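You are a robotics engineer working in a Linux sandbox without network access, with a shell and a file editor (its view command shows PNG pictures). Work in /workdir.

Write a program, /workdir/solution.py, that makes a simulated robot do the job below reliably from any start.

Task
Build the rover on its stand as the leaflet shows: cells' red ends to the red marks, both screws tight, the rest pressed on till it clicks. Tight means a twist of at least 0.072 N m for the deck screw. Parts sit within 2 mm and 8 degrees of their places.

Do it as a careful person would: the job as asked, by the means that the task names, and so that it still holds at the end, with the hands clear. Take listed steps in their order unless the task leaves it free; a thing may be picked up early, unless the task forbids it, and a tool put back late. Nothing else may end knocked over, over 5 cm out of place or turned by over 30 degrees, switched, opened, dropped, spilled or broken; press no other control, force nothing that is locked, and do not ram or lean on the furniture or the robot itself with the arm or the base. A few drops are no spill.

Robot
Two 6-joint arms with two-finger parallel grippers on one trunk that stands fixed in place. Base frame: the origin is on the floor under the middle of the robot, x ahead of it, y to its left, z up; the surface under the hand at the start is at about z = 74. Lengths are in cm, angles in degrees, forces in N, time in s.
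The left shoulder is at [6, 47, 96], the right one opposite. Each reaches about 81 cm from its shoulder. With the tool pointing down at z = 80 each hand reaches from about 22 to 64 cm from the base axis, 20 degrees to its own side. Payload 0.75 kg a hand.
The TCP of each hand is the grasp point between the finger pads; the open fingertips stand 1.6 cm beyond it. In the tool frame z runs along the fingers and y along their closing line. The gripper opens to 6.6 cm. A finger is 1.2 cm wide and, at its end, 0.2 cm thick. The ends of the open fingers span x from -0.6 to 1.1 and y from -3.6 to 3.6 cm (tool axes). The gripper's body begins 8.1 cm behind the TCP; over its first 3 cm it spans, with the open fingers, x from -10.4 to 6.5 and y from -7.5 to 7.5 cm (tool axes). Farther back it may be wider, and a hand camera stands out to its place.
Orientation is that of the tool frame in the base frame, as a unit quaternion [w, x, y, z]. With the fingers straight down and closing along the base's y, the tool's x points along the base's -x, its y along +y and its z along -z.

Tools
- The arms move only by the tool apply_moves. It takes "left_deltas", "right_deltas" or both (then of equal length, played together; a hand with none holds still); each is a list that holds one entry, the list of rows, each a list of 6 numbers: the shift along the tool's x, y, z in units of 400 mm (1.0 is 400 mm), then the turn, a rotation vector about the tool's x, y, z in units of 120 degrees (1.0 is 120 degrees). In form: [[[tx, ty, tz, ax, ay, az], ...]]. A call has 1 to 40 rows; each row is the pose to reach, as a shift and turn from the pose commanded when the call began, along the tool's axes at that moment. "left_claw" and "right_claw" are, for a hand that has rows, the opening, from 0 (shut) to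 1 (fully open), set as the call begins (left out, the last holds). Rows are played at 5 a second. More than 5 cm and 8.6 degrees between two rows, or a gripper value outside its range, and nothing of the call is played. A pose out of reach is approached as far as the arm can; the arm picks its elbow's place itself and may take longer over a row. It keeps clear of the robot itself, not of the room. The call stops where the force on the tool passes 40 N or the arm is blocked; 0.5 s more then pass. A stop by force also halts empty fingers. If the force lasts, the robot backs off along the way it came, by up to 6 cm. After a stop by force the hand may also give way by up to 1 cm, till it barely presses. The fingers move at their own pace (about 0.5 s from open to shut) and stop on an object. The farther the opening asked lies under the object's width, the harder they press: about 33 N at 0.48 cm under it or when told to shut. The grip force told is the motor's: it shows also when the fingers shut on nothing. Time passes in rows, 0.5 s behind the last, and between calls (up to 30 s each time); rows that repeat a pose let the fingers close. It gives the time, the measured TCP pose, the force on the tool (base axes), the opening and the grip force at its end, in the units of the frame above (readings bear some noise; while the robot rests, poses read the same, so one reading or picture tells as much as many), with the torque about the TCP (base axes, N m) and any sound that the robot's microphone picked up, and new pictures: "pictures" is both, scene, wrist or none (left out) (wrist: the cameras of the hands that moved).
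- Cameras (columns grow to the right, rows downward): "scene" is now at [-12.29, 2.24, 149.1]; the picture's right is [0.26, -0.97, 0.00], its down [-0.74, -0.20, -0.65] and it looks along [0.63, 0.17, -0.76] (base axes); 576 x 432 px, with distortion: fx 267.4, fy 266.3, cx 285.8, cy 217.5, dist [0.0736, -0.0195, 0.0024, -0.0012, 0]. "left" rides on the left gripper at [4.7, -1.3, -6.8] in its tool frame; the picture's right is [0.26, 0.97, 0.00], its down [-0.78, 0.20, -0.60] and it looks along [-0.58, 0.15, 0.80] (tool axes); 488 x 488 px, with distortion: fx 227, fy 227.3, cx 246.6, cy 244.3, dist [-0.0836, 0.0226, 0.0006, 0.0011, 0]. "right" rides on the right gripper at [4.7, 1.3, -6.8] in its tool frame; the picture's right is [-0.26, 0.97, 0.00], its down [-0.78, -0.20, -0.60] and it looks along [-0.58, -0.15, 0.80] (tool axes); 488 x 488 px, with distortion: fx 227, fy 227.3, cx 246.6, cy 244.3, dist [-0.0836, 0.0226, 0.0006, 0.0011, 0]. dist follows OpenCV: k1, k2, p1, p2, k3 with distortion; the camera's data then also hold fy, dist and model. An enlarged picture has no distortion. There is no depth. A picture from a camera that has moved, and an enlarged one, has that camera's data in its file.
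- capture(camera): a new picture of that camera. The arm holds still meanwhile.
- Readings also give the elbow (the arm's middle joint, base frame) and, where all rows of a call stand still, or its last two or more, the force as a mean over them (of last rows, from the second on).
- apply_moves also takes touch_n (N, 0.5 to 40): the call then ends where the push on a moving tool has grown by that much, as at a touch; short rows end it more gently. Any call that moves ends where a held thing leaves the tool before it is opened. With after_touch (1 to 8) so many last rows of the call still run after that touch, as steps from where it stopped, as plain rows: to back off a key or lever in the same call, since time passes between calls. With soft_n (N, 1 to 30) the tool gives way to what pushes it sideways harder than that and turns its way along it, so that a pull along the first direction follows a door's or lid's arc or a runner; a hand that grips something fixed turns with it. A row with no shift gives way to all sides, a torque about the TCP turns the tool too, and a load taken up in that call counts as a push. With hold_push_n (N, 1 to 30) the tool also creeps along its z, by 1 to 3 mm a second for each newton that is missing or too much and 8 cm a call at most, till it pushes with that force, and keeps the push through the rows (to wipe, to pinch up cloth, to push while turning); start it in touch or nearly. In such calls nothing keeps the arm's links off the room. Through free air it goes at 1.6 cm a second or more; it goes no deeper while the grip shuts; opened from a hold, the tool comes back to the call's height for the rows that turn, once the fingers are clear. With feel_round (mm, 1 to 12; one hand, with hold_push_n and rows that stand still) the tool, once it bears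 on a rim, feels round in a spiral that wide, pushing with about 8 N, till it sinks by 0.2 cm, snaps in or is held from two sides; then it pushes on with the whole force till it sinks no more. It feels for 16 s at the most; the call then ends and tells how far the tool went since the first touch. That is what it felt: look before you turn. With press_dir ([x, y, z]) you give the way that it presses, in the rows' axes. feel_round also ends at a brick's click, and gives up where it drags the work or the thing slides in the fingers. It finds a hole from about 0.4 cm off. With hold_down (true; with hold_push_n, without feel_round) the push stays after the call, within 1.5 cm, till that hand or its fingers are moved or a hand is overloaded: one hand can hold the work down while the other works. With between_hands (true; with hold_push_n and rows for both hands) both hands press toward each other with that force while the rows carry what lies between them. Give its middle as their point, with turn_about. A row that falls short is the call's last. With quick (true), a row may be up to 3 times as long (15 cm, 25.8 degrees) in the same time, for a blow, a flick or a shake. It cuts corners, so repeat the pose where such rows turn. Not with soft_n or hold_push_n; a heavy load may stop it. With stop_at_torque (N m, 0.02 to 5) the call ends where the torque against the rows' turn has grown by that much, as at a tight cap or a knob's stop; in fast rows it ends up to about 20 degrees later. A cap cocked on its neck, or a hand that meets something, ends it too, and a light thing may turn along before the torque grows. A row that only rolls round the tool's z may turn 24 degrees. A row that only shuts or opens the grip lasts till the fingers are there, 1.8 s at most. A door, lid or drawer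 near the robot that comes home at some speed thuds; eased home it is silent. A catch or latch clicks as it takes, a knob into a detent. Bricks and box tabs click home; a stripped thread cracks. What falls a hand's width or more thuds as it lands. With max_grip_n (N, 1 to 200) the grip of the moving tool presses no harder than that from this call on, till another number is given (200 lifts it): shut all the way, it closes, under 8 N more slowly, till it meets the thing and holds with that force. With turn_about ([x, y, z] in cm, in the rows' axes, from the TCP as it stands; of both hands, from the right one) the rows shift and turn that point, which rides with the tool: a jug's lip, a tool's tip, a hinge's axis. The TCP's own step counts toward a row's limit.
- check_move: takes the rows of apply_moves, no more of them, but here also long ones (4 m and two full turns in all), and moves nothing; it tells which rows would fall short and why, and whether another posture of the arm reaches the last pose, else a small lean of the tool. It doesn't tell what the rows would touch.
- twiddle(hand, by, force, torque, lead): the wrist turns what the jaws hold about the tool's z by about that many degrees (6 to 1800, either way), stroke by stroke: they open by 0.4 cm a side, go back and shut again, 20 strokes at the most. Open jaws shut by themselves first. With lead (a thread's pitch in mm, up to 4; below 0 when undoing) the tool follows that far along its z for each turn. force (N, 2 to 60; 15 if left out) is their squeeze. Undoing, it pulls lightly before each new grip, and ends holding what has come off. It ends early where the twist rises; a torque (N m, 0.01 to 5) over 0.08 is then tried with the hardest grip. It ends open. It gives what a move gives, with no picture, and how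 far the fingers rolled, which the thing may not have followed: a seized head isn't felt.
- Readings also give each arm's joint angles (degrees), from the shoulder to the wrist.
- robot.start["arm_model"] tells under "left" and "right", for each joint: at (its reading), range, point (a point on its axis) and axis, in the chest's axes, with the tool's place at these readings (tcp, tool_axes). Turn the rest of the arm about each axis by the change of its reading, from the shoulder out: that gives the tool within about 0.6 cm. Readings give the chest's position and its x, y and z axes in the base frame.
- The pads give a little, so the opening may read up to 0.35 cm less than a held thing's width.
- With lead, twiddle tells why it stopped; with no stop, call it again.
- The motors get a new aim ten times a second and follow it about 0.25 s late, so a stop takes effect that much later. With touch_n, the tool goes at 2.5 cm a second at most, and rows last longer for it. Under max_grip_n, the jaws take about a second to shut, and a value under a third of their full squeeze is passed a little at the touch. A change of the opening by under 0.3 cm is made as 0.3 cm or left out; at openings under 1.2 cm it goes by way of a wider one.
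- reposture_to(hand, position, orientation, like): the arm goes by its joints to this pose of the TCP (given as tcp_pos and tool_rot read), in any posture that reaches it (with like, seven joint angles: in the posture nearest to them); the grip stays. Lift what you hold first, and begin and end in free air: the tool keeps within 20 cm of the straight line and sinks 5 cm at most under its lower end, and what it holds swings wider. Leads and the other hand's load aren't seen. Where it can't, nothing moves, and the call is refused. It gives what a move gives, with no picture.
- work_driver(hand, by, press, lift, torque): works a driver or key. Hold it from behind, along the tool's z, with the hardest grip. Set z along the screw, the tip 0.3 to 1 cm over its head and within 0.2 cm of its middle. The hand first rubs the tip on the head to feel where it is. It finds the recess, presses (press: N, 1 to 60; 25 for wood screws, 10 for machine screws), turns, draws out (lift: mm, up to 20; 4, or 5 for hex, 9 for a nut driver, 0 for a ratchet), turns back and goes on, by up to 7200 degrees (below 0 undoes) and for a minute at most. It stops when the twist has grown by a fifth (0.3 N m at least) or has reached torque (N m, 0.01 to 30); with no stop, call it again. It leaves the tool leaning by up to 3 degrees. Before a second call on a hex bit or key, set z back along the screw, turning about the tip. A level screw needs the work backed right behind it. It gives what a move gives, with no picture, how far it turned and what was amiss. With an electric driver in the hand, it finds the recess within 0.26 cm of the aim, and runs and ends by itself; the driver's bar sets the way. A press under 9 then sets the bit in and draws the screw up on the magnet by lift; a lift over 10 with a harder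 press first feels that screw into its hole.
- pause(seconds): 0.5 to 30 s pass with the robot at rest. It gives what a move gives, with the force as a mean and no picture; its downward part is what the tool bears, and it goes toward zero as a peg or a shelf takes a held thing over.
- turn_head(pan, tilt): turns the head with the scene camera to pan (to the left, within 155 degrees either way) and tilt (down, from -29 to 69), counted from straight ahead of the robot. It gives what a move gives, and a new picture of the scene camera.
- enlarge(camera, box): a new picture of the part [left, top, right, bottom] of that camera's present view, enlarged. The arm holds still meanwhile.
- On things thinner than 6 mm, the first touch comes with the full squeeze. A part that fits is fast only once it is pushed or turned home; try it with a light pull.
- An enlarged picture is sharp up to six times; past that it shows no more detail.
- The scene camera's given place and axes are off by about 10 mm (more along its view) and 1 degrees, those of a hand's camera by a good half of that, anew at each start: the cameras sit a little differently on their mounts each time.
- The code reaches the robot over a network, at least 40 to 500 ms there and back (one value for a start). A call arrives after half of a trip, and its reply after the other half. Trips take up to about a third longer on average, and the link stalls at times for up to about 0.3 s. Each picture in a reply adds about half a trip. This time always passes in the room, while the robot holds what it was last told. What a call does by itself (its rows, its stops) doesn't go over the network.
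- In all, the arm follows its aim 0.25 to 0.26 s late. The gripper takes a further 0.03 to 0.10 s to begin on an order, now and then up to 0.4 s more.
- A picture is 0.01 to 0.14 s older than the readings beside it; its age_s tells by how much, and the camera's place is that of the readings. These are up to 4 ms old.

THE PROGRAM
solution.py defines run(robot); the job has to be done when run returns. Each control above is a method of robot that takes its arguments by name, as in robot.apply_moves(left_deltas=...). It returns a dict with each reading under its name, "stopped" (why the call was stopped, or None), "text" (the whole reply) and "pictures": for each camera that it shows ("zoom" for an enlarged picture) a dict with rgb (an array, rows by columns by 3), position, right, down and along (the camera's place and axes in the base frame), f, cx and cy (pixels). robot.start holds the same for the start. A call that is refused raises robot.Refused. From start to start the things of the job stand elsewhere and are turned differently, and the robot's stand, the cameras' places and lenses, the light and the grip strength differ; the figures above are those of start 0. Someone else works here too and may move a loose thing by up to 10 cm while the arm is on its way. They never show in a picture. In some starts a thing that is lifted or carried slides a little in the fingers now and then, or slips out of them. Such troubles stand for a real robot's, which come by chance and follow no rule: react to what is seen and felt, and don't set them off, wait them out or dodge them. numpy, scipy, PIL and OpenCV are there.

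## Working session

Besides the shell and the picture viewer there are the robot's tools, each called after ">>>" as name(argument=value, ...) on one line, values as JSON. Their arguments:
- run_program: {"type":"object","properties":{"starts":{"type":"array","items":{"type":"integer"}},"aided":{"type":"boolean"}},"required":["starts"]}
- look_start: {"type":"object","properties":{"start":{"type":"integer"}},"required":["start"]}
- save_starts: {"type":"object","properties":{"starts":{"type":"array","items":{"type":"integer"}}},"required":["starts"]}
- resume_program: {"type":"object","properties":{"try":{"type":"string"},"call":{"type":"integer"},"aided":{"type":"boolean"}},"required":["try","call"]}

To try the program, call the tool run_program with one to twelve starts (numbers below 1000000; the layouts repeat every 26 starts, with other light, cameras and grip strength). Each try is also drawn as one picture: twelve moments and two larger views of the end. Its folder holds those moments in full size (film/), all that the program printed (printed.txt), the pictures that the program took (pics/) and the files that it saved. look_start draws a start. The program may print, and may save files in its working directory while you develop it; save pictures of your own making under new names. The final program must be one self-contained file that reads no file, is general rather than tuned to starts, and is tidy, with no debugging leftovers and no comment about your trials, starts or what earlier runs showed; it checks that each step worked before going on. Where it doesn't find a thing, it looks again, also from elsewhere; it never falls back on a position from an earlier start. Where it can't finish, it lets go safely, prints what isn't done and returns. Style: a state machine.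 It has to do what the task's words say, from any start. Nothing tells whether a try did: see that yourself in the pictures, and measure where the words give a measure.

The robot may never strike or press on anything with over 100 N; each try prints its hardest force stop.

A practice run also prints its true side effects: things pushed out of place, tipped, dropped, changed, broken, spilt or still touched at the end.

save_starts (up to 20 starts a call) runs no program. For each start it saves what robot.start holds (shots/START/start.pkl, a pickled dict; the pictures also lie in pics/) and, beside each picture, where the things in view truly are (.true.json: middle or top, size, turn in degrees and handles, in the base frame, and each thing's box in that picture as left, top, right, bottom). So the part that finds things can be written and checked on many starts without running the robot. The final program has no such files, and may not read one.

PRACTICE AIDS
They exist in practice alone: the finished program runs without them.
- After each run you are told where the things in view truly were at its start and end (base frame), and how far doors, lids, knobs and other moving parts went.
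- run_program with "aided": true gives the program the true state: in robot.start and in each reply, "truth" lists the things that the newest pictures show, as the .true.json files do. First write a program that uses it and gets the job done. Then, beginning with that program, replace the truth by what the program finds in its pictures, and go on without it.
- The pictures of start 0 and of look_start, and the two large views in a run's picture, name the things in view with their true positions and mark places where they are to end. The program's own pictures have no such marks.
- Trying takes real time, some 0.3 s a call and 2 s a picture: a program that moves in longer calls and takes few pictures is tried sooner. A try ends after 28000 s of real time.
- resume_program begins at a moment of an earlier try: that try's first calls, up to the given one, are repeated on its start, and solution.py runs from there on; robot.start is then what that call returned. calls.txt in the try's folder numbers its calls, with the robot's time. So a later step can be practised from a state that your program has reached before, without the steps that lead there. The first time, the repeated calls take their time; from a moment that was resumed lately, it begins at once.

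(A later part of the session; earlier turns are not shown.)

```bash
cd /workdir; cat src/f_bench.py
```

```text
# ---------------------------------------------------------------- the bench

class Thing:
    def __init__(self, kind, t, shape=None, margin=0.0):
        self.kind, self.pose, self.shape, self.margin = kind, t, shape or SHAPES[kind], margin
        self.inspected, self.perched, self.vetted, self.shifts = False, False, False, 0

    @property
    def centre(self):
        return apply(self.pose, self.shape.centre)

    @property
    def points(self):
        return apply(self.pose, self.shape.hull)


class Spheres:
    """A shape that is made of spheres, to keep clear of."""

    def __init__(self, centres, radii):
        self.centres, self.radii = centres, radii
        self.points = np.vstack([centres - radii[:, None], centres + radii[:, None]])

    def distance(self, points):
        return (cdist(points, self.centres) - self.radii).min(1)


def obstacles(arm, joints, opening=None):
    """An arm and its load at some joints, as things for the other arm to keep clear of."""
    centres, radii = arm.spheres(joints, opening, False)
    load = [Thing(arm.load.kind, arm.tips(joints) @ arm.held(), margin=0.5)] if arm.load else []
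    return [Thing("arm", np.eye(4), Spheres(centres, radii + 0.7))] + load


def drawn(things):
    return [(thing.shape, thing.pose) for thing in things]


def gaps(things, centres, radii=0.0, most=3.0):
    """How far spheres (..., 3) are from the nearest of the things."""
    flat, radii = centres.reshape(-1, 3), np.broadcast_to(radii, centres.shape[:-1]).ravel()
    out = np.full(len(flat), most)
    for thing in things:
        points = apply(thing.pose, thing.shape.points)
        near = np.arange(len(flat))
        for axis, low, high in zip(range(3), points.min(0), points.max(0)):
            near = near[abs(flat[near, axis] - (low + high) / 2) - thing.margin < (high - low) / 2 + radii[near] + out[near]]
        if len(near):
            distances = thing.shape.distance(apply(inv(thing.pose), flat[near]))
            out[near] = np.minimum(out[near], distances - radii[near] - thing.margin)
    return out.reshape(centres.shape[:-1])


def sweep(hand, start, goal):
    """The joints on a way between two postures: straight for the tool if the arm can do that."""
    joints = np.linspace(start, goal, int(abs(goal - start) @ [0.6, 0.6, 0.4, 0.25, 0.25, 0.15]) + 3)
    tools = forward(hand, joints)
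    tools[:, :3, 3] = np.linspace(tools[0, :3, 3], tools[-1, :3, 3], len(tools))
    straight = inverse(hand, tools)
    least = min(0, joint_margin(start), joint_margin(goal)) - 0.01
    return straight if joint_margin(straight).min() > least and abs(np.diff(straight, axis=0)).max() < 6 else joints


GRIP_DOUBTS, WATCH_DOUBTS, SLID_DOUBTS = np.array([(0.15, 0.04, 0.15, 1.5, 4, 1.5), (0.25, 0.1, 0.25, 2, 6, 2),
                                                   (0.6, 0.04, 0.6, 3, 18, 3)])
ASKEW = 1.5  # degrees


class Bench:
    """What is known about the things on the bench, and how the arms get round them."""

    def __init__(self, robot):
        self.robot, self.scene, self.eye = robot, Camera(robot, "scene"), None
        self.arms = [Arm(robot, hand) for hand in HANDS]
        self.arms[1].partner, self.arms[0].partner = self.arms
        self.fixtures = self.body()
        self.loose, self.fitted, self.built, self.outline, self.holder, self.driver = [], [], None, None, None, None
        self.random, self.calibrated, self.askew = np.random.default_rng(0), False, None

    @property
    def rover(self):
        return self.fitted[0].pose

    def body(self):
        """The robot's own trunk, where the arms' bases have turned out to be."""
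        bases = [arm.base(arm.state) for arm in self.arms]
        return [Thing("platform", shift(*np.mean([base[:3, 3] for base in bases], 0)), margin=3.2)] + [
            Thing("turret", base @ shift(*SHOULDER[hand]), margin=2.2) for base, hand in zip(bases, HANDS)]

    def hiding(self, arm):
        """What of the arms may hide things from a hand's camera."""
        return arm.hiding() + ([] if arm.partner.parked else arm.partner.hiding())

    def things(self, without=()):
        return [thing for thing in self.fixtures + self.fitted + self.loose if thing not in without]

    def inside(self, places):
        """How far places lie within the part of the table on which the job is laid out."""
        return -(places[..., :2] @ self.outline[:, :2].T + self.outline[:, 2]).max(-1)

    @staticmethod
    def allowed(places):
        return (places[:, 0] > 17) & (places[:, 0] < 80) & (abs(places[:, 1]) < 70)

    def overview(self):
        """One large view of the bench, put together from enlarged pictures of the scene camera."""
        focal, centre, image = 1200.0, np.array([1020.0, 620.0]), np.zeros((1000, 2040, 3), np.float32)

        def spread_out(picture, slopes):
            source = np.float32(slopes * picture["f"] + [picture["cx"] - 0.5, picture["cy"] - 0.5])
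            return cv2.remap(picture["rgb"], source, None, cv2.INTER_CUBIC, borderMode=cv2.BORDER_REPLICATE)

        whole = self.scene.enlarged((np.array([(0, 0), (2040, 1000)]) - centre) / focal)
        for left, top in itertools.product(range(0, 2040, 510), range(0, 1000, 334)):
            tile = image[top:top + 334, left:left + 510]
            slopes = (np.dstack(np.meshgrid(*map(np.arange, tile.shape[1::-1]))) + [left, top] - centre) / focal
            picture = self.scene.enlarged(np.array([slopes[y, x] - 0.02 * np.array([2 * x + 1, 2 * y + 1])
                                                    for x in (0, -1) for y in (0, -1)]))
            tile[:] = spread_out(picture, slopes)
            tile *= np.median((spread_out(whole, slopes[::4, ::4]).sum(2) + 1.0) / (tile[::4, ::4].sum(2) + 1))
        view = View(image, focal, centre, camera_pose(picture) if self.eye is None else self.eye)
        (left, top), (right, bottom) = view.pixels([(62, 30, TABLE_TOP), (32, -15, TABLE_TOP)]).astype(int)
        middle = image[top:bottom, left:right]
        self.scene.tint = table_tint(middle)
        view.image = image * np.float32(balanced(middle, self.scene.tint).mean((0, 1)) / middle.mean((0, 1)))
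        return view

    def best_of(self, view, kind, guess_lists, reach, spread, least):
        fits = [locate(view, SHAPES[kind], guesses, reach, spread, drawn(self.things())) for guesses in guess_lists]
        best = max(filter(None, fits), key=lambda fit: fit.score, default=None)
        if not best or best.score < least:
            raise Trouble(f"the {kind} is not in sight")
        return best.pose

    def find_station(self, view):
        """Finds the chassis, levels the view by it, and finds the things that stay where they are."""
        del self.fixtures[3:], self.fitted[:]
        height = TABLE_TOP + PLATE_HEIGHT
        places = seeds(view, "teal", 9, height, drawn(self.things()), self.allowed, 4)
        seen = self.best_of(view, "chassis", [
            [shift(*place + (view.eye[:3, 3] - place) * nearer) @ spin(0, 0, yaw) for yaw in range(-110, -69, 5)
             for nearer in (-0.03, 0, 0.03)] for place in places], 5, (3, 3, 3, 1, 1, 3), 0.6)
        place = view.ground(view.pixels(seen[None, :3, 3]), height)[0]
        rover = shift(*place) @ spin(0, 0, rotvec(seen)[2])
        self.eye = view.eye = rover @ inv(seen) @ view.eye
        self.add_to_rover(Thing("chassis", rover))
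        self.fixtures.append(Thing("stand", rover))
        self.fixtures.append(Thing("leaflet", self.best_of(view, "leaflet", [
            [rover @ shift(x, y, -PLATE_HEIGHT) @ spin(0, 0, yaw) for yaw in range(-28, 29, 4)]
            for x in (-9, 0, 9) for y in (19, 28)], 7, (3, 3, 0.3, 0.5, 0.5, 3), 0.1)))
        places = seeds(view, "red", 7, TABLE_TOP + 18, drawn(self.things()), lambda p: p[:, 0] < 80, 3)
        holder = self.best_of(view, "driver in holder", [yawed("holder", [np.eye(4)], place, 8) for place in places],
                              4, (3, 3, 0.3, 0.5, 0.5, 10), 0.5)
        self.holder, self.driver = Thing("holder", holder), Thing("driver", holder @ IN_HOLDER)
        self.fixtures += [self.holder, self.driver]

    def candidates(self, view, kind, count, rests, least, hiding=()):
        """Up to so many parts of a kind that a view shows and that are not known yet, the likeliest first."""
        small = kind == "screw"
        solid_things = [thing for thing in self.things() if thing.kind != "lump" or small]
        fits, found = [], []

        def allowed(places):
            return self.allowed(places) & (gaps(solid_things, places) > (0.9 if small else -9))

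        for fit in search(view, kind, rests, drawn(self.things()) + list(hiding), allowed, count + 14):
            part = Thing(kind, laid(kind, fit.pose))
            seen = view.pixels(apply(fit.pose, part.shape.centre[None]))
            part.pose[:3, 3] += view.ground(seen, part.centre[2])[0] - part.centre
            if fit.score > least and gaps(solid_things, part.points).min() > (0.5 if small else -0.5):
                fits.append((fit.score, part))
                found = []
                for score, other in sorted(fits, key=lambda pair: -pair[0]):
                    if all(norm(other.centre - rival.centre) > 1 for _, rival in found):
                        found.append((score, other))
                if not small and sum(score > 0.8 for score, _ in found) >= count:
                    break
        return [part for _, part in found[:count]]

    def perched_candidates(self, view, kind, hiding):
        """Parts of a kind that a view shows lying anyhow, on the table or on other things, the likeliest first."""
        shape, things, eye = SHAPES[kind], self.things(), view.eye[:3, 3]
        others, found, leaflet = drawn(things) + hiding, [], [thing for thing in things if thing.kind == "leaflet"]
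        flat = np.array(yawed(kind, RESTS[kind], (0, 0), 5))[:, :3, :3]
        tipped = Rotation.from_rotvec(self.random.normal(0, 0.25, (400, 3))).as_matrix() @ self.random.choice(flat, 400)
        turns = np.vstack([tipped, Rotation.random(300, self.random).as_matrix()])
        outlines = (shape.hull - shape.centre) @ np.swapaxes(turns, 1, 2)
        for place in seeds(view, LOOKS[kind][0], patch_size(shape), TABLE_TOP, others, self.allowed, 3, True):
            centres = place + np.arange(0, 14, 0.3)[:, None] * unit(eye - place)
            points = centres[:, None, None] + outlines[:, ::2]
            sunk = np.minimum(gaps(things, points, most=0.1), points[..., 2] - TABLE_TOP).min(2) < -0.15
            lowest = np.minimum(len(centres) - sunk[::-1].argmax(0), len(centres) - 1) * sunk.any(0)
            guesses = [pose(rot, centres[k] - rot @ shape.centre) for rot, k in zip(turns, lowest)]
            fit = locate(view, shape, guesses, 0.3 + 0.6 * shape.radius, (2, 2, 1, 15, 15, 15), others, 12)
            if (fit and fit.score > 0.5 and fit.share > 0.3 and gaps(leaflet, apply(fit.pose, shape.centre)) > 1.5
                    and not explained(view, shape, fit.pose, others)):
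                found.append((fit.score, Thing(kind, fit.pose)))
                found[-1][1].perched = True
        return [part for _, part in sorted(found, key=lambda pair: -pair[0])]

    def missing(self, kind):
        return KIT[kind] - sum(thing.kind == kind for thing in self.things() + [arm.load for arm in self.arms if arm.load])

    def survey(self, view):
        """Finds the loose parts afresh."""
        self.loose = []
        self.fixtures = [thing for thing in self.fixtures if thing.kind != "lump"]
        for rests, least in ((USUAL_RESTS, 0.6), (RESTS, 0.52)):
            for kind in KIT:
                if kind == "bumper" and rests is USUAL_RESTS:
                    self.fixtures += [Thing("lump", np.eye(4), shape, -0.2)
                                      for shape in lumps(view, drawn(self.things()), self.allowed)]
                if self.missing(kind) > 0:
                    self.loose += self.candidates(view, kind, self.missing(kind), rests[kind], least)
        if self.outline is None:
            self.outline = ConvexHull(np.vstack([thing.points[:, :2] for thing in self.things()[3:]])).equations

    def room(self, arm, joints, opening=None, without=()):
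        """The least distance of an arm, at joints (..., 6), from the table, the things and the other arm."""
        other, (centres, radii) = arm.partner, arm.spheres(joints, opening)
        things = self.things(without) + ([] if other.parked else obstacles(other, other.joints))
        return np.minimum(gaps(things, centres, radii), centres[..., 2] - radii - TABLE_TOP).min(-1)

    def route(self, arm, goal, opening=None):
        """Paths that lead an arm to a posture, clear of everything; a load is kept low and over the table."""
        ends = np.array([arm.joints, goal])
        end_room, end_places = self.room(arm, ends, opening), arm.tips(ends)[:, :3, 3]

        def spare(joints, wanted):
            away = np.linalg.norm(arm.tips(joints)[:, None, :3, 3] - end_places, axis=2)
            return self.room(arm, joints, opening) - np.minimum(wanted, (end_room - 0.15 + 0.15 * away).min(1))

        lifted = [arm.solve(shift(0, 0, up) @ tips) for tips in arm.tips(ends) for up in (2, 5, 10)]
        leaning = [q - (0, lean, 0, 0, 0, 0) for q in np.linspace(*ends, 5) for lean in (3, 7, 13, 21, 32)]
        stray = ends[0] + self.random.random((60, 6)) * (goal - ends[0]) + self.random.normal(
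            (0, -12, 0, 0, 0, 0), (10, 12, 15, 25, 20, 25), (60, 6))
        ways = np.vstack([lifted, leaning, stray])
        ways = ways[joint_margin(ways) > 2]
        for wanted in (2.0, 1.0, 0.3):
            nodes = np.vstack([ends, ways[spare(ways, wanted) > 0]])
            places = arm.tips(nodes)[:, :3, 3]
            costs = np.linalg.norm(places[:, None] - places, axis=2) + 0.1 * abs(nodes[:, None] - nodes).sum(2) + 2
            if arm.load:
                costs[:, 2:] += np.maximum(places[2:, 2] - end_places[:, 2].max(), 0) + 20 * (self.inside(places[2:]) < 0)
            queue, reached = [(0.0, 0.0, [0])], {}
            for _ in range(400):
                while queue and queue[0][2][-1] in reached:
                    heapq.heappop(queue)
                if not queue:
                    break
                _, spent, trail = heapq.heappop(queue)
                last = trail[-1]
                path = sweep(arm.hand, nodes[trail[-2]], nodes[last]) if last else None
                if last and spare(path, wanted).min() < 0:
                    continue
                reached[last] = path
                if last == 1:
                    return [reached[k] for k in trail[1:]]
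                for k in set(range(len(nodes))) - set(reached):
                    heapq.heappush(queue, (spent + costs[last, k] + costs[k, 1], spent + costs[last, k], trail + [k]))
        raise Trouble(f"there is no free way for the {arm.hand} arm")

    def go(self, arm, joints, opening=None):
        widest = arm.opening if opening is None else max(opening, arm.opening)
        paths = self.route(arm, joints, widest)
        arm.parked = False
        arm.follow(paths, opening=opening)

    def park(self, arm):
        """Takes an arm out of the way and out of the scene camera's sight."""
        rest = inverse(arm.hand, shift(32, SHOULDER[arm.hand][1] * 50 / 47, 112) @ spin(0, 180, 0))
        if not arm.parked:
            arm.follow(self.route(arm, rest) if self.fitted else [sweep(arm.hand, arm.joints, rest)])
        if not arm.in_step:
            arm.renew_aim()
        arm.parked = True

    def viewpoints(self, arm, point, distances, tilts=(0, 20, 40, 55)):
        """Free postures in which the fingers point at a place from some way off."""
        turns = [spin(0, 0, way) @ spin(0, 180 - tilt, 0) @ spin(0, 0, roll) for tilt in tilts
                 for way in range(0, 360 if tilt else 1, 30) for roll in range(0, 360, 30)]
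        joints = arm.solve(np.array([shift(*point) @ t @ shift(0, 0, -d) for t in turns for d in distances]))
        joints = joints[(joint_margin(joints) > 8) & (joints[:, 2] > 30)]
        return joints[self.room(arm, joints) > 2.5]

    def go_and_face(self, arm, point, distances, like=None):
        """Brings a hand's camera to bear on a point, in a posture like a given one."""
        joints = self.viewpoints(arm, point, distances)
        if not len(joints):
            raise Trouble(f"the {arm.hand} arm can't get a view")
        like = arm.joints if like is None else like
        self.go(arm, joints[(np.linalg.norm(joints - like, axis=1) + 100 * arm.tips(joints)[:, 2, 2]).argmin()])

    def see_fingers(self, arm):
        """Learns how a hand's camera sits from where it shows the fingertips."""
        (shape, tips), eye = arm.fingers()[0], arm.eye()

        def predict(state):
            return eye @ inv(arm.lens(state))

        view = arm.camera.look(eye, apply(tips, shape.points), 0.8)
        fit = locate(view, shape, [tips], 1.0, arm.spread(predict, shape.centre) + np.diag([0.01] * 3 + [0.1] * 3),
                     arm.fingers()[1:])
        if fit and fit.score > 0.6:
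            arm.learn(predict, fit.pose, fit.information, shape.centre, (0.03, 0.5))

    def see(self, arm, shape, predict, points, hiding, least, view=None, vet=None):
        """Finds a shape whose pose depends on what is known of an arm, and learns from it. Gives the fit, or None."""
        expected, size = predict(arm.state), 0.8 if shape is SHAPES["bit"] else shape.radius
        spread = 2 * arm.spread(predict, shape.centre) + np.diag([0.03] * 3 + [0.3] * 3)
        reach = min(2 * np.sqrt(np.trace(spread[:3, :3])), 5)
        view = view or arm.camera.look(arm.eye(), points, min(reach, 3))
        fit = None
        for count, tries in ((6, 3), (24, 8)):
            steps = [np.zeros(6), *self.random.multivariate_normal(np.zeros(6), spread, count)]
            found = locate(view, shape, [nudged(expected, apply(expected, shape.centre), step) for step in steps],
                           reach, spread, hiding, tries, True)
            fit = max(filter(None, (fit, found)), key=lambda some: some.score, default=None)
            if fit and fit.score > (0.68 if shape is self.built else 0.78):
                break
        if vet:
            vet(view, fit)
        if not fit or fit.score < least:
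            return None
        sight = np.r_[apply(fit.pose, shape.centre) - view.eye[:3, 3], 0, 0, 0] * 0.025 / size
        noise = np.linalg.inv(fit.information + 1e-4 * np.eye(6)) + np.outer(sight, sight)
        arm.learn(predict, fit.pose, np.linalg.inv(noise), shape.centre, (0.012, 0.08 + 2.5 / size ** 2))
        return fit

    def see_rover(self, arm, view=None):
        """Learns where an arm is from a view of the rover, unless that turns out to sit askew."""
        eye, rover, hiding = arm.eye(), self.rover, self.hiding(arm) + drawn(self.loose)

        def vet(view, fit):
            if self.calibrated and not (fit and fit.score > 0.56 and angle_between(fit.pose[:3, 2], EZ) < ASKEW):
                guesses = [rover @ spin(x, y, 0) for x, y in itertools.product((0, -3, 3), repeat=2)]
                fit = locate(view, self.built, guesses, 0.8, (0.3, 0.3, 0.4, 4, 4, 1.5), hiding, 4, True)
                if fit and fit.score > 0.6 and fit.share > 0.2 and angle_between(fit.pose[:3, 2], EZ) > ASKEW:
                    self.askew = fit.pose
                    raise Trouble("the rover sits askew on its stand")

        return self.see(arm, self.built, lambda state: eye @ inv(arm.eye(state)) @ rover, apply(rover, self.built.hull),
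                        hiding, 0.56, view, vet)

    def see_load(self, arm, doubts):
        """Learns how the load sits in the fingers."""
        eye, shape = arm.eye(), arm.load.shape
        arm.carry(arm.load, arm.held(), doubts)
        return self.see(arm, shape, lambda state: eye @ inv(arm.lens(state)) @ arm.held(state),
                        apply(arm.tips() @ arm.held(), shape.hull), arm.fingers() + drawn(self.things()),
                        0.6 if arm.load.kind == "screw" else 0.42)

    def see_bit(self, arm):
        """Learns where the tip of the driver is in the fingers."""
        eye, driver = arm.eye(), arm.tips() @ arm.held()
        return self.see(arm, SHAPES["bit"], lambda state: eye @ inv(arm.lens(state)) @ arm.held(state),
                        apply(driver, SHAPES["bit"].hull), arm.fingers() + [(SHAPES["handle"], driver)], 0.7)

    def watch_load(self, arm, view):
        """Learns where the load is, or the tip of the driver, from a view of the other hand's camera."""
        shape, least, hiding = arm.load.shape, 0.6, arm.fingers() + arm.partner.fingers() + drawn(self.things())
        if arm.load is self.driver:
            shape, least, hiding = SHAPES["bit"], 0.72, hiding + [(SHAPES["handle"], arm.tips() @ arm.held())]
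        return self.see(arm, shape, lambda state: arm.tips(None, state) @ arm.held(state), None, hiding, least, view)

    def see_part(self, arm, part, reach):
        """Finds a loose part anew within a reach of where it was; a wide reach allows for any turn. True if it is there."""
        eye, shape, kind = arm.eye(), part.shape, part.kind
        view = arm.camera.look(eye, part.points, reach + 0.4)
        guesses, slope = [part.pose], 10 if part.perched else 6 if kind in PROPPED else 1.5
        if reach > 1 and not part.perched and part in self.loose:
            guesses += yawed(kind, RESTS[kind], part.centre, 10 if shape.radius > 4 else 15)
        others = arm.hiding() + drawn(self.things([part]))
        fit = locate(view, shape, guesses, reach, (reach, reach, 0.3 + 0.4 * part.perched, slope, slope, 10), others, 6)
        if not fit or fit.score < (0.55 if kind == "screw" else 0.48) or fit.share < 0.25 or (
                part.perched and explained(view, shape, fit.pose, others)):
            return False
        seen, rest = inv(eye) @ fit.pose, laid(kind, fit.pose)
        part.perched &= path_lengths(np.array([rest, fit.pose]), 0.4, 8)[0] > 1
        if part.perched or kind in PROPPED:
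            part.pose = untwisted(kind, fit.pose, part.pose)
        else:
            doubt = np.diag(np.square([30, 30, 1.0 if kind == "screw" else 0.08, 1.5, 1.5, 90]))
            doubt += np.linalg.inv(fit.information + 1e-4 * np.eye(6))
            arm.learn(lambda state: eye @ inv(arm.eye(state)) @ rest, fit.pose, np.linalg.inv(doubt), shape.centre)
            part.pose = laid(kind, arm.eye() @ seen)
            ray = apply(arm.eye() @ seen, shape.centre) - arm.eye()[:3, 3]
            part.pose[:3, 3] += arm.eye()[:3, 3] + ray * (part.centre[2] - arm.eye()[2, 3]) / ray[2] - part.centre
        part.inspected = True
        return True

    def add_to_rover(self, part):
        self.fitted.append(part)
        self.built = Shape([piece for thing in self.fitted if thing.kind != "screw"
                            for piece in moved(inv(self.rover) @ thing.pose, SOLIDS[thing.kind])])
```

```bash
cd /workdir; grep "^   #" runs/043_start3/notes.txt | sed -n '4,30p' | cut -c1-110; cat dev/o.py
```

```text
   #4 bumper 0.88 sh0.79 [ 0.01  0.    0.01  0.17 -0.54  0.16] n7 r0.9 0.2s
   #5 built 0.77 sh0.63 [ 0.1  -0.12  0.09 -0.09  0.05  0.06] n7 r0.8 0.3s
   #6 built 0.74 sh0.93 [ 0.02 -0.02 -0.   -0.17  0.09 -0.05] n7 r0.7 0.3s
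   #7 built 0.78 sh0.40 [ 0.03  0.02 -0.04 -0.06  0.23  0.03] n7 r0.7 0.3s
   #8 bumper 0.63 sh0.80 [ 0.05 -0.11 -0.05 -4.61 -0.35 -0.69] n7 r0.9 0.1s
   #9 bumper 0.62 sh0.80 [ 0.05 -0.11 -0.08 -4.88 -0.22 -0.71] n25 r0.9 0.2s
   #10 bumper 0.81 sh0.79 [ 0.02 -0.04  0.08 -0.44 -1.69  0.7 ] n7 r0.9 0.1s
   #11 bumper 0.79 sh0.94 [ 0.02 -0.06 -0.03  0.26  0.11  0.43] n145 r1.5 0.2s
   #12 bumper 0.71 sh0.87 [ 0.08 -0.14 -0.07 -5.89 -1.72 -0.03] n1 r0.8 0.0s
   #13 bumper 0.80 sh0.88 [-0.03  0.07  0.05 -2.34 -0.56  0.02] n1 r0.8 0.1s
   #14 bumper 0.84 sh0.54 [ 0.01  0.    0.04 -0.07 -0.03  0.29] n7 r0.9 0.1s
   #15 bumper 0.82 sh0.54 [-0.02 -0.   -0.06  1.06  0.36 -0.28] n7 r0.9 0.1s
   #16 built 0.18 sh0.53 [-0.1   0.97  0.33  0.26  0.38  2.98] n7 r0.7 0.4s
   #17 built 0.19 sh0.53 [-0.1   0.96  0.33  0.29  0.26  2.93] n25 r0.7 0.6s
   #18 built 0.29 sh0.53 [-0.19  1.09  0.25 -0.59  1.85  5.04] n9 r0.8 0.5s
   #19 built 0.11 sh0.51 [-0.21  1.13  0.47  1.55  1.29  6.5 ] n7 r0.7 0.3s
   #20 built 0.15 sh0.53 [-0.16  0.98  0.54  0.09 -0.6   2.89] n25 r0.7 0.9s
   #21 built 0.25 sh0.54 [-0.12  1.06  0.41 -5.45  3.53  2.31] n9 r0.8 0.5s
   #22 bumper 0.86 sh0.86 [   0.05   -0.14   -0.15  135.53 -117.3    15.5 ] n145 r1.5 0.2s
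   #23 bumper 0.48 sh1.00 [-0.01  0.09 -0.17  8.2   8.09  0.46] n1 r0.8 0.1s
   #24 bumper 0.46 sh1.00 [-0.02 -0.09 -0.13  8.4   7.99  0.23] n1 r0.8 0.0s
   #25 bumper 0.81 sh0.92 [ 0.11  0.13 -0.08  5.31 10.34 -1.84] n7 r1.0 0.1s
   #26 bumper 0.86 sh0.75 [-0.05  0.18 -0.07  1.8  -0.18  0.58] n7 r1.0 0.1s
   #27 bumper 0.75 sh1.00 [ -0.06  -0.48   0.11  -2.39   1.08 175.25] n145 r1.5 0.2s
   #28 bumper 0.63 sh0.82 [-0.02  0.05 -0.35 -1.55  3.14  4.28] n1 r0.8 0.0s
   #29 bumper 0.72 sh0.77 [-0.1   0.03 -0.24 -1.25  1.11 -0.71] n1 r0.8 0.0s
   #30 bumper 0.68 sh0.74 [-0.1   0.1  -0.11 -1.63  2.07  0.36] n7 r1.0 0.1s
# o.py RUN size cols n1 n2 a-b ... : sheet of overlay pictures
import sys,glob,cv2,numpy as np
d=sorted(glob.glob(f'/workdir/runs/{sys.argv[1]}*'))[0]; size,cols=int(sys.argv[2]),int(sys.argv[3]); ns=[]
for a in sys.argv[4:]:
    p=[int(x) for x in a.split('-')]; ns+=list(range(p[0],p[-1]+1))
ims=[cv2.imread(f'{d}/o/{n:04d}.jpg') for n in ns]; ims=[cv2.resize(i,(size,size),interpolation=cv2.INTER_AREA) for i in ims if i is not None]
ims+=[ims[0]*0]*(-len(ims)%cols); cv2.imwrite('/workdir/v/a.png',np.vstack([np.hstack(ims[k:k+cols]) for k in range(0,len(ims),cols)]))
```

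```bash
cd /workdir; for r in runs/03[3-9]_* runs/04[01]_*; do awk '/^insert.*bumper/{p=1; printf "\n%s:", FILENAME; next} /^(check|recover|choose|poke)/{p=0} p&&/^ R [0-9]/{s=$0; sub(/F \[[^]]*\]/,"",s); sub(/#[0-9]+/,"",s); gsub(/ +/," ",s); sub(/ R /,"",s); sub(/ m /,"",s); if (s !~ /^0.5/) printf "%s;", s}' $r/notes.txt | sed 's#runs/##; s#/notes.txt##'; done | cut -c1-330; grep -n '"bumper"\|"stand"\|"chassis"' -A4 src/c_shapes.py | sed -n 1,50p | cut -c1-170; grep -n BORNE src/*.py | head -3
```

```text
034_start1:0:[ 8 3 16] 0.0 ;8:[ 7 6 15] 0.2 ;14:[ 5 10 17] 0.3 ;19:[ 4 11 15] 0.4 ;24:[ 4 11 14] 0.4 ;
034_start3:0:[-3 -1 33] 0.2 ;8:[-6 -2 21] 0.4 ;14:[-9 -2 13] 0.7 ;19:[-8 -3 12] 0.7 ;24:[-9 -3 10] 0.7 ;
035_start1:0:[ 3 -2 5] 0.2 ;
038_start0:0:[ 5 0 10] 0.3 ;8:[3 1 8] 0.3 ;13:[1 1 7] 0.3 ;16:[1 0 6] 0.2 ;16:[-1 -2 -7] 2.9 snap ;
038_start1:0:[-4 5 51] 0.3 ;0:[-5 5 37] 0.6 ;0:[-6 -2 34] 0.4 ;8:[-6 0 34] 0.6 ;13:[-6 0 33] 0.7 ;16:[-7 2 31] 0.8 ;16:[-8 5 25] 1.1 ;20:[-6 6 26] 1.0 ;20:[-10 12 22] 1.0 ;24:[-9 13 23] 0.9 ;24:[-8 11 23] 1.0 ;27:[-7 11 23] 0.9 ;
038_start3:0:[ 1 4 38] 0.6 ;0:[-3 -1 36] 0.5 ;0:[25 14 80] 0.8 ;0:[ 6 4 52] 0.6 ;0:[10 3 54] 0.3 ;0:[10 6 61] 0.6 ;0:[ 7 4 64] 0.6 ;0:[ 9 2 73] 0.4 ;
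038_start3:0:[-1 4 11] 0.2 ;8:[-3 5 7] 0.3 ;13:[-2 6 6] 0.4 ;16:[0 8 5] 0.4 ;16:[ 2 10 -3] 3.5 snap ;
041_start0:0:[11 8 12] 0.4 ;8:[10 9 8] 0.5 ;13:[14 8 -5] 0.6 ;16:[14 8 -6] 0.6 ;16:[ 16 5 -16] 0.9 ;20:[ 16 6 -17] 0.9 ;20:[ 16 11 -27] 3.5 snap ;
041_start1:0:[-1 5 25] 0.2 ;8:[-1 5 20] 0.3 ;0:[ 1 5 28] 0.3 ;8:[-4 6 22] 0.2 ;0:[-3 3 27] 0.1 ;8:[-1 3 14] 0.2 ;13:[-2 4 13] 0.2 ;16:[-1 6 13] 0.3 ;16:[-4 8 0] 3.1 snap ;
041_start2:0:[ 2 5 49] 0.6 ;0:[ 5 3 53] 0.1 ;0:[ 7 2 53] 0.3 ;0:[ 9 3 69] 0.2 ;0:[ 8 1 52] 0.6 ;0:[ 6 2 62] 0.4 ;0:[ 2 -1 63] 0.3 ;0:[ 7 3 59] 0.3 ;0:[ 9 2 59] 0.4 ;
041_start2:0:[4 1 3] 0.1 ;8:[ -2 0 -10] 0.4 ;13:[ -3 2 -12] 0.4 ;16:[ -4 1 -13] 0.5 ;16:[ -5 3 -30] 0.8 ;20:[ -7 3 -30] 0.6 ;20:[ -8 1 -38] 1.0 ;24:[ -7 3 -36] 0.7 ;24:[ -9 1 -40] 1.1 ;
041_start2:0:[ 4 4 -5] 0.1 ;8:[ 6 6 -12] 0.4 ;13:[ 9 8 -16] 0.3 ;16:[ 9 9 -16] 0.2 ;16:[ 23 9 -19] 0.5 ;20:[ 24 9 -19] 0.4 ;20:[ 34 13 -20] 0.7 ;24:[ 34 14 -21] 0.7 ;24:[ 39 14 -30] 1.3 ;27:[ 37 13 -30] 1.4 ;
041_start2:0:[-7 2 17] 0.3 ;8:[-9 3 1] 0.2 ;13:[-10 4 -2] 0.3 ;16:[-11 5 -5] 0.4 ;16:[-16 5 -25] 0.7 ;20:[-16 7 -26] 0.6 ;20:[-23 8 -41] 1.2 ;24:[-24 7 -40] 0.9 ;24:[-25 9 -43] 1.2 ;
041_start3:0:[ 3 -1 2] 0.4 ;8:[ 2 0 -7] 0.4 ;13:[ -2 -1 -10] 0.3 ;16:[ -3 -1 -11] 0.3 ;16:[-10 3 -25] 1.0 ;20:[-12 5 -23] 0.7 ;20:[-18 6 -44] 1.2 ;
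041_start3:0:[ 6 -2 9] 0.1 ;8:[ 6 -1 3] 0.3 ;13:[ 8 -1 -3] 0.3 ;16:[10 1 -5] 0.2 ;16:[ 21 3 -20] 0.2 ;20:[ 23 3 -21] 0.4 ;
041_start3:
041_start3:0:[3 1 6] 0.1 ;8:[ 0 2 -2] 0.3 ;13:[ 0 3 -4] 0.4 ;16:[-1 5 -6] 0.4 ;16:[ -4 4 -28] 0.9 ;20:[ -4 2 -26] 0.4 ;20:[ -8 3 -42] 0.7 ;
041_start3:0:[-5 3 20] 0.3 ;
041_start3:
158:SOLIDS = {"chassis": chassis_solids(), "motor": motor_solids(), "clip": clip_solids(), "cell": cell_solids(),
159:          "bumper": bumper_solids(), "deck": deck_solids(),
160-          "screw": screw_solids("glitter"),
161-          "plain screw": screw_solids("shiny") + spot(0.36, 0.42, "table") + spot(0.29, 0.423, "steel"),
162-          "controller": controller_solids(), "shield": shield_solids(), "sonar": sonar_solids(),
163-          "red dome": dome_solids("red"), "green dome": dome_solids("green"), "antenna": antenna_solids(),
--
165:          "stand": stand_solids(), "leaflet": leaflet_solids(),
166-          "holder": box((-5.28, 5.28), (-3.5, 3.5), (0, 7.07), "wood") + spot(0.5, 7.07, "black"),
167-          "platform": box((-30, 14.5), (-75, 75), (74, 84), "black"), "turret": rod(7, (-12, -1), "black")}
168-IN_HOLDER = shift(0, 0, 0.7)
169-SOLIDS["driver in holder"] = SOLIDS["holder"] + moved(IN_HOLDER, SOLIDS["driver"])
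--
184:         "bumper": ("black", [-EZ], [(0, 0.2, 1), -EY, EY]), "deck": ("grey", [-EZ], []),
185-         "screw": ("glitter", [(0, 1, -0.2)], [EZ, -EZ]), "controller": ("navy", [-EZ], [EZ, EX, -EX]),
186-         "shield": ("green", [-EZ], [EZ, EX]), "sonar": ("navy", [(0, -1, -0.08)], [-EZ, (0, 1, 0.15)]),
187-         "red dome": ("red", [EY], [-EZ]), "green dome": ("green", [EY], [-EZ]), "antenna": ("black", [EY], [-EZ]),
188-         "wheel": ("black", [-EZ], [EX, (-1, 0, -0.25)])}
--
197:       "green dome": 1, "bumper": 1, "antenna": 1, "screw": 2}
198-
199-
200-def untwisted(kind, t, like):
201-    """The pose of a part that looks the same as a given one and is nearest to another."""
src/c_shapes.py:8:BORNE = np.array([(0, -1, 4.5), (0, 1, 1.3), (1, 0, 5.4), (-1, 0, 5.4)])  # the edges within which the stand bears the chassis
src/g_plan.py:451:    outward, reach = BORNE[:, :2], BORNE[:, 2]
```

```bash
cd /workdir; for r in 038_start0 038_start3 041_start0 041_start1; do n=$(awk '/^insert.*bumper/{p=1} /^pick.*deck/{p=0} p&&/heard: snap/{print $2}' runs/$r/notes.txt | tail -1); echo $r $n $(sed -n "$((n-7)),${n}p" runs/$r/calls.txt | awk '{if(p) printf "%.1f ", $2-p; p=$2}'); done; grep -n "def bumper_solids" -A10 src/c_shapes.py; grep -n "def stand_solids" -A10 src/c_shapes.py;  grep -n "def chassis_solids" -A22 src/c_shapes.py
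```

```text
038_start0 370 2.3 2.4 1.3 1.8 1.8 1.8 1.3
038_start3 541 2.6 1.6 2.0 2.0 2.0 1.6 1.6
041_start0 349 1.4 1.4 1.3 1.4 1.8 1.4 1.4
041_start1 418 3.6 5.2 1.6 1.6 1.6 1.2 1.3
54:def bumper_solids():
55-    block = box((3.5, 4.9), (-1.1, 0.7), (0, 1.25), "black", 0.04) + spot(0.32, 1.25, "black", (4.2, 0))
56-    return box((-5.37, 5.37), (-1.585, -0.96), (0, 1.6), "black", 0.15) + mirrored(block, 0)
57-
58-
59-def deck_solids():
60-    out = prism(rounded(2.895, 7.3, 0.42) + [0, 0.3], (-0.8, 0), "grey") + peg(0.25, (0, 0.8), "grey", (0, 5.08))
61-    for hole in SCREW_HOLES:
62-        out += mirrored(spot(0.262, 0, "black", hole), 0)
63-    for x, colour in ((2.0, "red"), (-2.0, "green")):
64-        out += spot(0.795, 0, colour, (x, -3.1)) + peg(0.24, (0, 0.7), "grey", (x, -3.1))
124:def stand_solids():
125-    """The stand's foot and the posts that fence the chassis in."""
126-    def post(xs, ys):
127-        return box(xs, ys, (-2.5, 0), "steel")
128-
129-    return (box((-4.93, 4.93), (-8.07, 8.77), (-2.8, -2.5), "steel") + post((-1, 1), (-7.68, -7.28)) + post((-1, 1), (7.9, 8.3))
130-            + mirrored(post((5.45, 5.85), (-4.5, -2.9)) + post((5.45, 5.85), (-0.3, 1.3)), 0))
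131-
132-
133-def leaflet_solids():
134-    """The board with the leaflet's grid and its darkest pictures, from the middle of its front edge."""
16:def chassis_solids():
17-    side = frame((3.6, 3.975), 0.957, 3.165, 0.305, 0.745, "teal") + peg(0.295, (0, 0.9), "teal", (4.2, -6.4))
18-    for x, y in itertools.product((2.17, 5.03), (1.42, 2.98)):
19-        side += box((x - 0.165, x + 0.165), (y - 0.1, y + 0.1), (0, 0.58), "teal")
20-    out = prism(rounded(5.39, 7.49, 0.15) + [0, 0.29], (-0.3, 0), "teal") + mirrored(side, 0)
21-    for sign, y in ((-1, -1.0), (1, -4.1)):
22-        out += frame((0, y), 3.343, 0.946, 0.256, 0.795, "black")
23-        out += box((sign * 3.7, sign * 5.2), (y - 0.7, y + 0.7), (0, 0.01), "red")
24-    for x, y in SCREW_HOLES:
25-        out += mirrored(box((x - 0.545, x + 0.545), (y - 0.545, y + 0.545), (0, 3.2), "teal"), 0)
26-        out += spot(0.422, 3.2, "yellow", (x, y)) + spot(0.228, 3.203, "black", (x, y))
27-        out += peg(0.25, (3.2, 4.0), "teal", (-x, y))
28-    return out
29-
30-
31-def motor_solids():
32-    def can(radius, flat, ys, colour):
33-        a = np.linspace(-1, 1, 7) * np.arcsin(flat / radius)
34-        return solid([(radius * np.sin(k), y, s * radius * np.cos(k)) for y in ys for k in a for s in (1, -1)], colour, 30)
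35-
36-    return (box((-0.935, 0.935), (-0.635, 3.08), (-1.125, 1.125), "yellow", 0.155)
37-            + can(1.12, 0.91, (-2.74, -0.635), "shiny") + can(1.02, 0.75, (-3.08, -2.74), "black")
38-            + moved(shift(0, 1.975, 0) @ TO_X, peg(0.27, (0.935, 2.32), "table", (0, 0))))
```

```bash
cd /workdir; awk '{m=0; for(i=2;i<=7;i++){d=$i-$(i+6); if(d<0)d=-d; if(d>m)m=d}; if(m>4.5){printf "%d %s |", NR, $1; for(i=2;i<=7;i++) printf " %.1f", $i; printf " |"; for(i=8;i<=16;i++) printf " %.0f",$i; print ""}}' runs/042_start2/torque.txt | head -20; grep -h "out of reach" runs/0[34]*/notes.txt | sed -E 's/.*approached as far as the arm can: //; s/[0-9.]+/N/g' | cut -c1-150 | sort | uniq -c | sort -rn | head
```

```text
51 1 | 33.9 67.1 39.7 51.4 76.5 52.7 | 13 49 53 38 73 46 -2 -0 2
     10 row N (row N: the arm would meet the robot's body; short by N cm and N degrees)
      1 row N (row N: the arm would meet the other arm; short by N cm and N degrees)
      1 row N (row N: the arm can't take that pose from this posture; short by N cm and N degrees)
      1 row N (row N: joint N at its end (N is at the shoulder); short by N cm and N degrees)
```

```bash
cd /workdir; sed -n 170,215p src/c_shapes.py; grep -n "^def locate" -A42 src/d_vision.py
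```

```text
SHAPES = {name: Shape(solids) for name, solids in SOLIDS.items()}


def resting(kind, down, raised=0.0):
    """The pose of a part that lies on the face nearest to a direction, with its centre over the origin."""
    shape = SHAPES[kind]
    faces = ConvexHull(shape.points).equations
    face = faces[(faces[:, :3] @ unit(down)).argmax()]
    t = pose(Rotation.align_vectors([-EZ], [face[:3]])[0].as_matrix())
    return shift(*-apply(t, shape.centre)[:2], raised - face[3]) @ t


# For each kind of part: the colour to look for, and how it can lie. First come the ways in which the kit is laid out.
LOOKS = {"motor": ("yellow", [-EZ, EZ], [-EX]), "clip": ("orange", [EY], [-EZ, EZ, EX]), "cell": ("sky", [-EZ], []),
         "bumper": ("black", [-EZ], [(0, 0.2, 1), -EY, EY]), "deck": ("grey", [-EZ], []),
         "screw": ("glitter", [(0, 1, -0.2)], [EZ, -EZ]), "controller": ("navy", [-EZ], [EZ, EX, -EX]),
         "shield": ("green", [-EZ], [EZ, EX]), "sonar": ("navy", [(0, -1, -0.08)], [-EZ, (0, 1, 0.15)]),
         "red dome": ("red", [EY], [-EZ]), "green dome": ("green", [EY], [-EZ]), "antenna": ("black", [EY], [-EZ]),
         "wheel": ("black", [-EZ], [EX, (-1, 0, -0.25)])}
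TABLE_RESTS = {kind: [(resting(kind, down), 0.0 if k < len(usual) else 0.5) for k, down in enumerate(usual + rare)]
               for kind, (_, usual, rare) in LOOKS.items()}
PROPPED = {"wheel": [resting("wheel", -EZ, 0.4)], "deck": [resting("deck", -EZ, 1.2)]}
USUAL_RESTS = {kind: [t for t, risk in rests if not risk] + PROPPED.get(kind, []) for kind, rests in TABLE_RESTS.items()}
RESTS = {kind: USUAL_RESTS[kind] + [t for t, risk in rests if risk] for kind, rests in TABLE_RESTS.items()}
RESTS["holder"], RESTS["driver"], PROPPED["driver"] = [np.eye(4)], [IN_HOLDER], [IN_HOLDER]
ROUND = {"cell": EX, "wheel": EX, "screw": EZ, "antenna": EZ, "red dome": EZ, "green dome": EZ}  # about these axes
KIT = {"deck": 1, "wheel": 2, "motor": 2, "cell": 2, "controller": 1, "sonar": 1, "shield": 1, "clip": 2, "red dome": 1,
       "green dome": 1, "bumper": 1, "antenna": 1, "screw": 2}


def untwisted(kind, t, like):
    """The pose of a part that looks the same as a given one and is nearest to another."""
    axis = ROUND.get(kind, 0 * EZ)
    return t @ spin(*axis * (rotvec(inv(t) @ like) @ axis))


def laid(kind, t):
    """The pose nearest to a given one in which a part rests on the table."""
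    middle = SHAPES[kind].centre
    x, y, z = apply(t, middle)
    rest = min(RESTS[kind], key=lambda r: angle_between(r[2, :3], t[2, :3]) + abs(apply(r, middle)[2] + TABLE_TOP - z))
    m = t[:3, :3] @ rest[:3, :3].T
    return shift(x, y, TABLE_TOP) @ spin(0, 0, np.degrees(np.arctan2(m[1, 0] - m[0, 1], m[0, 0] + m[1, 1]))) @ rest
277:def locate(view, shape, guesses, reach, spread, others=(), tries=3, sampled=False):
278-    """The best fit of a shape within a reach (cm) of some guessed poses, or None.
279-
280-    The spread is the uncertainty of a guess: six deviations, or their covariance.
281-    Sampled guesses are only points to start from: the first is the one that is expected."""
282-    spread = np.diag(np.square(spread)) if np.ndim(spread) == 1 else spread
283-    prior, centre = np.linalg.inv(spread), apply(guesses[0], shape.centre)
284-    scale = view.scale(centre)
285-    corners = np.vstack([view.pixels(apply(t, shape.points[::3])) for t in guesses])
286-    low, high = corners.min(0) - (reach + 0.3) * scale - 6, corners.max(0) + (reach + 0.3) * scale + 6
287-    finest = min(1.0, max(45.0, 90 / shape.radius) / scale)
288-    shrink = min(finest, max(7.0, 22 / shape.radius, 7 / reach) / scale)
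289-    sizes = np.geomspace(shrink, finest, int(np.log2(finest / shrink) + 1.8))
290-    if view.patch(low, high, shrink) is None:
291-        return None
292-    if glitters := GLITTER in shape.colours:
293-        finest = min(finest, 60 / scale)
294-        fine = view.patch(low, high, finest).painted(scale * finest)
295-        levels = [fine.patch((0, 0), fine.size, size) for size in (min(shrink / finest, 1), 1)]
296-    else:
297-        levels = [view.patch(low, high, size) for size in sizes]
298-    coarse = levels[0]
299-    coarse.cover(others)
300-    radius = int(np.ceil(reach * scale * shrink))
301-    windows = sliding_window_view(coarse.layers(radius), (2 * radius + 1,) * 2, axis=(1, 2))
302-    edges = int(np.clip(12 * len(shape.planes), 100, 500))
303-    slides = [Sketch(coarse, shape, t, edges // 2).slide(windows) for t in guesses]
304-    fits = []
305-    for k in np.argsort([-score for score, _ in slides])[:tries]:
306-        if slides[k][0] < max(0.25, 0.8 * max(score for score, _ in slides)):
307-            break
308-        centre = apply(guesses[k], shape.centre)
309-        slopes = pixel_rates(coarse, centre[None], centre)[0]
310-        t = nudged(guesses[k], centre, spread @ slopes.T @ np.linalg.solve(slopes @ spread @ slopes.T, slides[k][1]))
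311-        expected = guesses[0] if sampled else guesses[k]
312-        fits.append((refine(coarse, shape, t, expected, prior, (3, 1.5), edges), expected))
313-    for guess in guesses[:tries // 2] if sampled else ():
314-        fits.append((refine(coarse, shape, guess, guesses[0], prior, (2, 1.5), edges), guesses[0]))
315-    for level in levels[1:]:
316-        level.cover(others)
317-        best = max((fit.score for fit, _ in fits if fit), default=0)
318-        fits = [(refine(level, shape, fit.pose, expected, prior, (3, 1.5), 2 * edges), expected)
319-                for fit, expected in fits if fit and fit.score > best - 0.1 - 0.2 * glitters]
```

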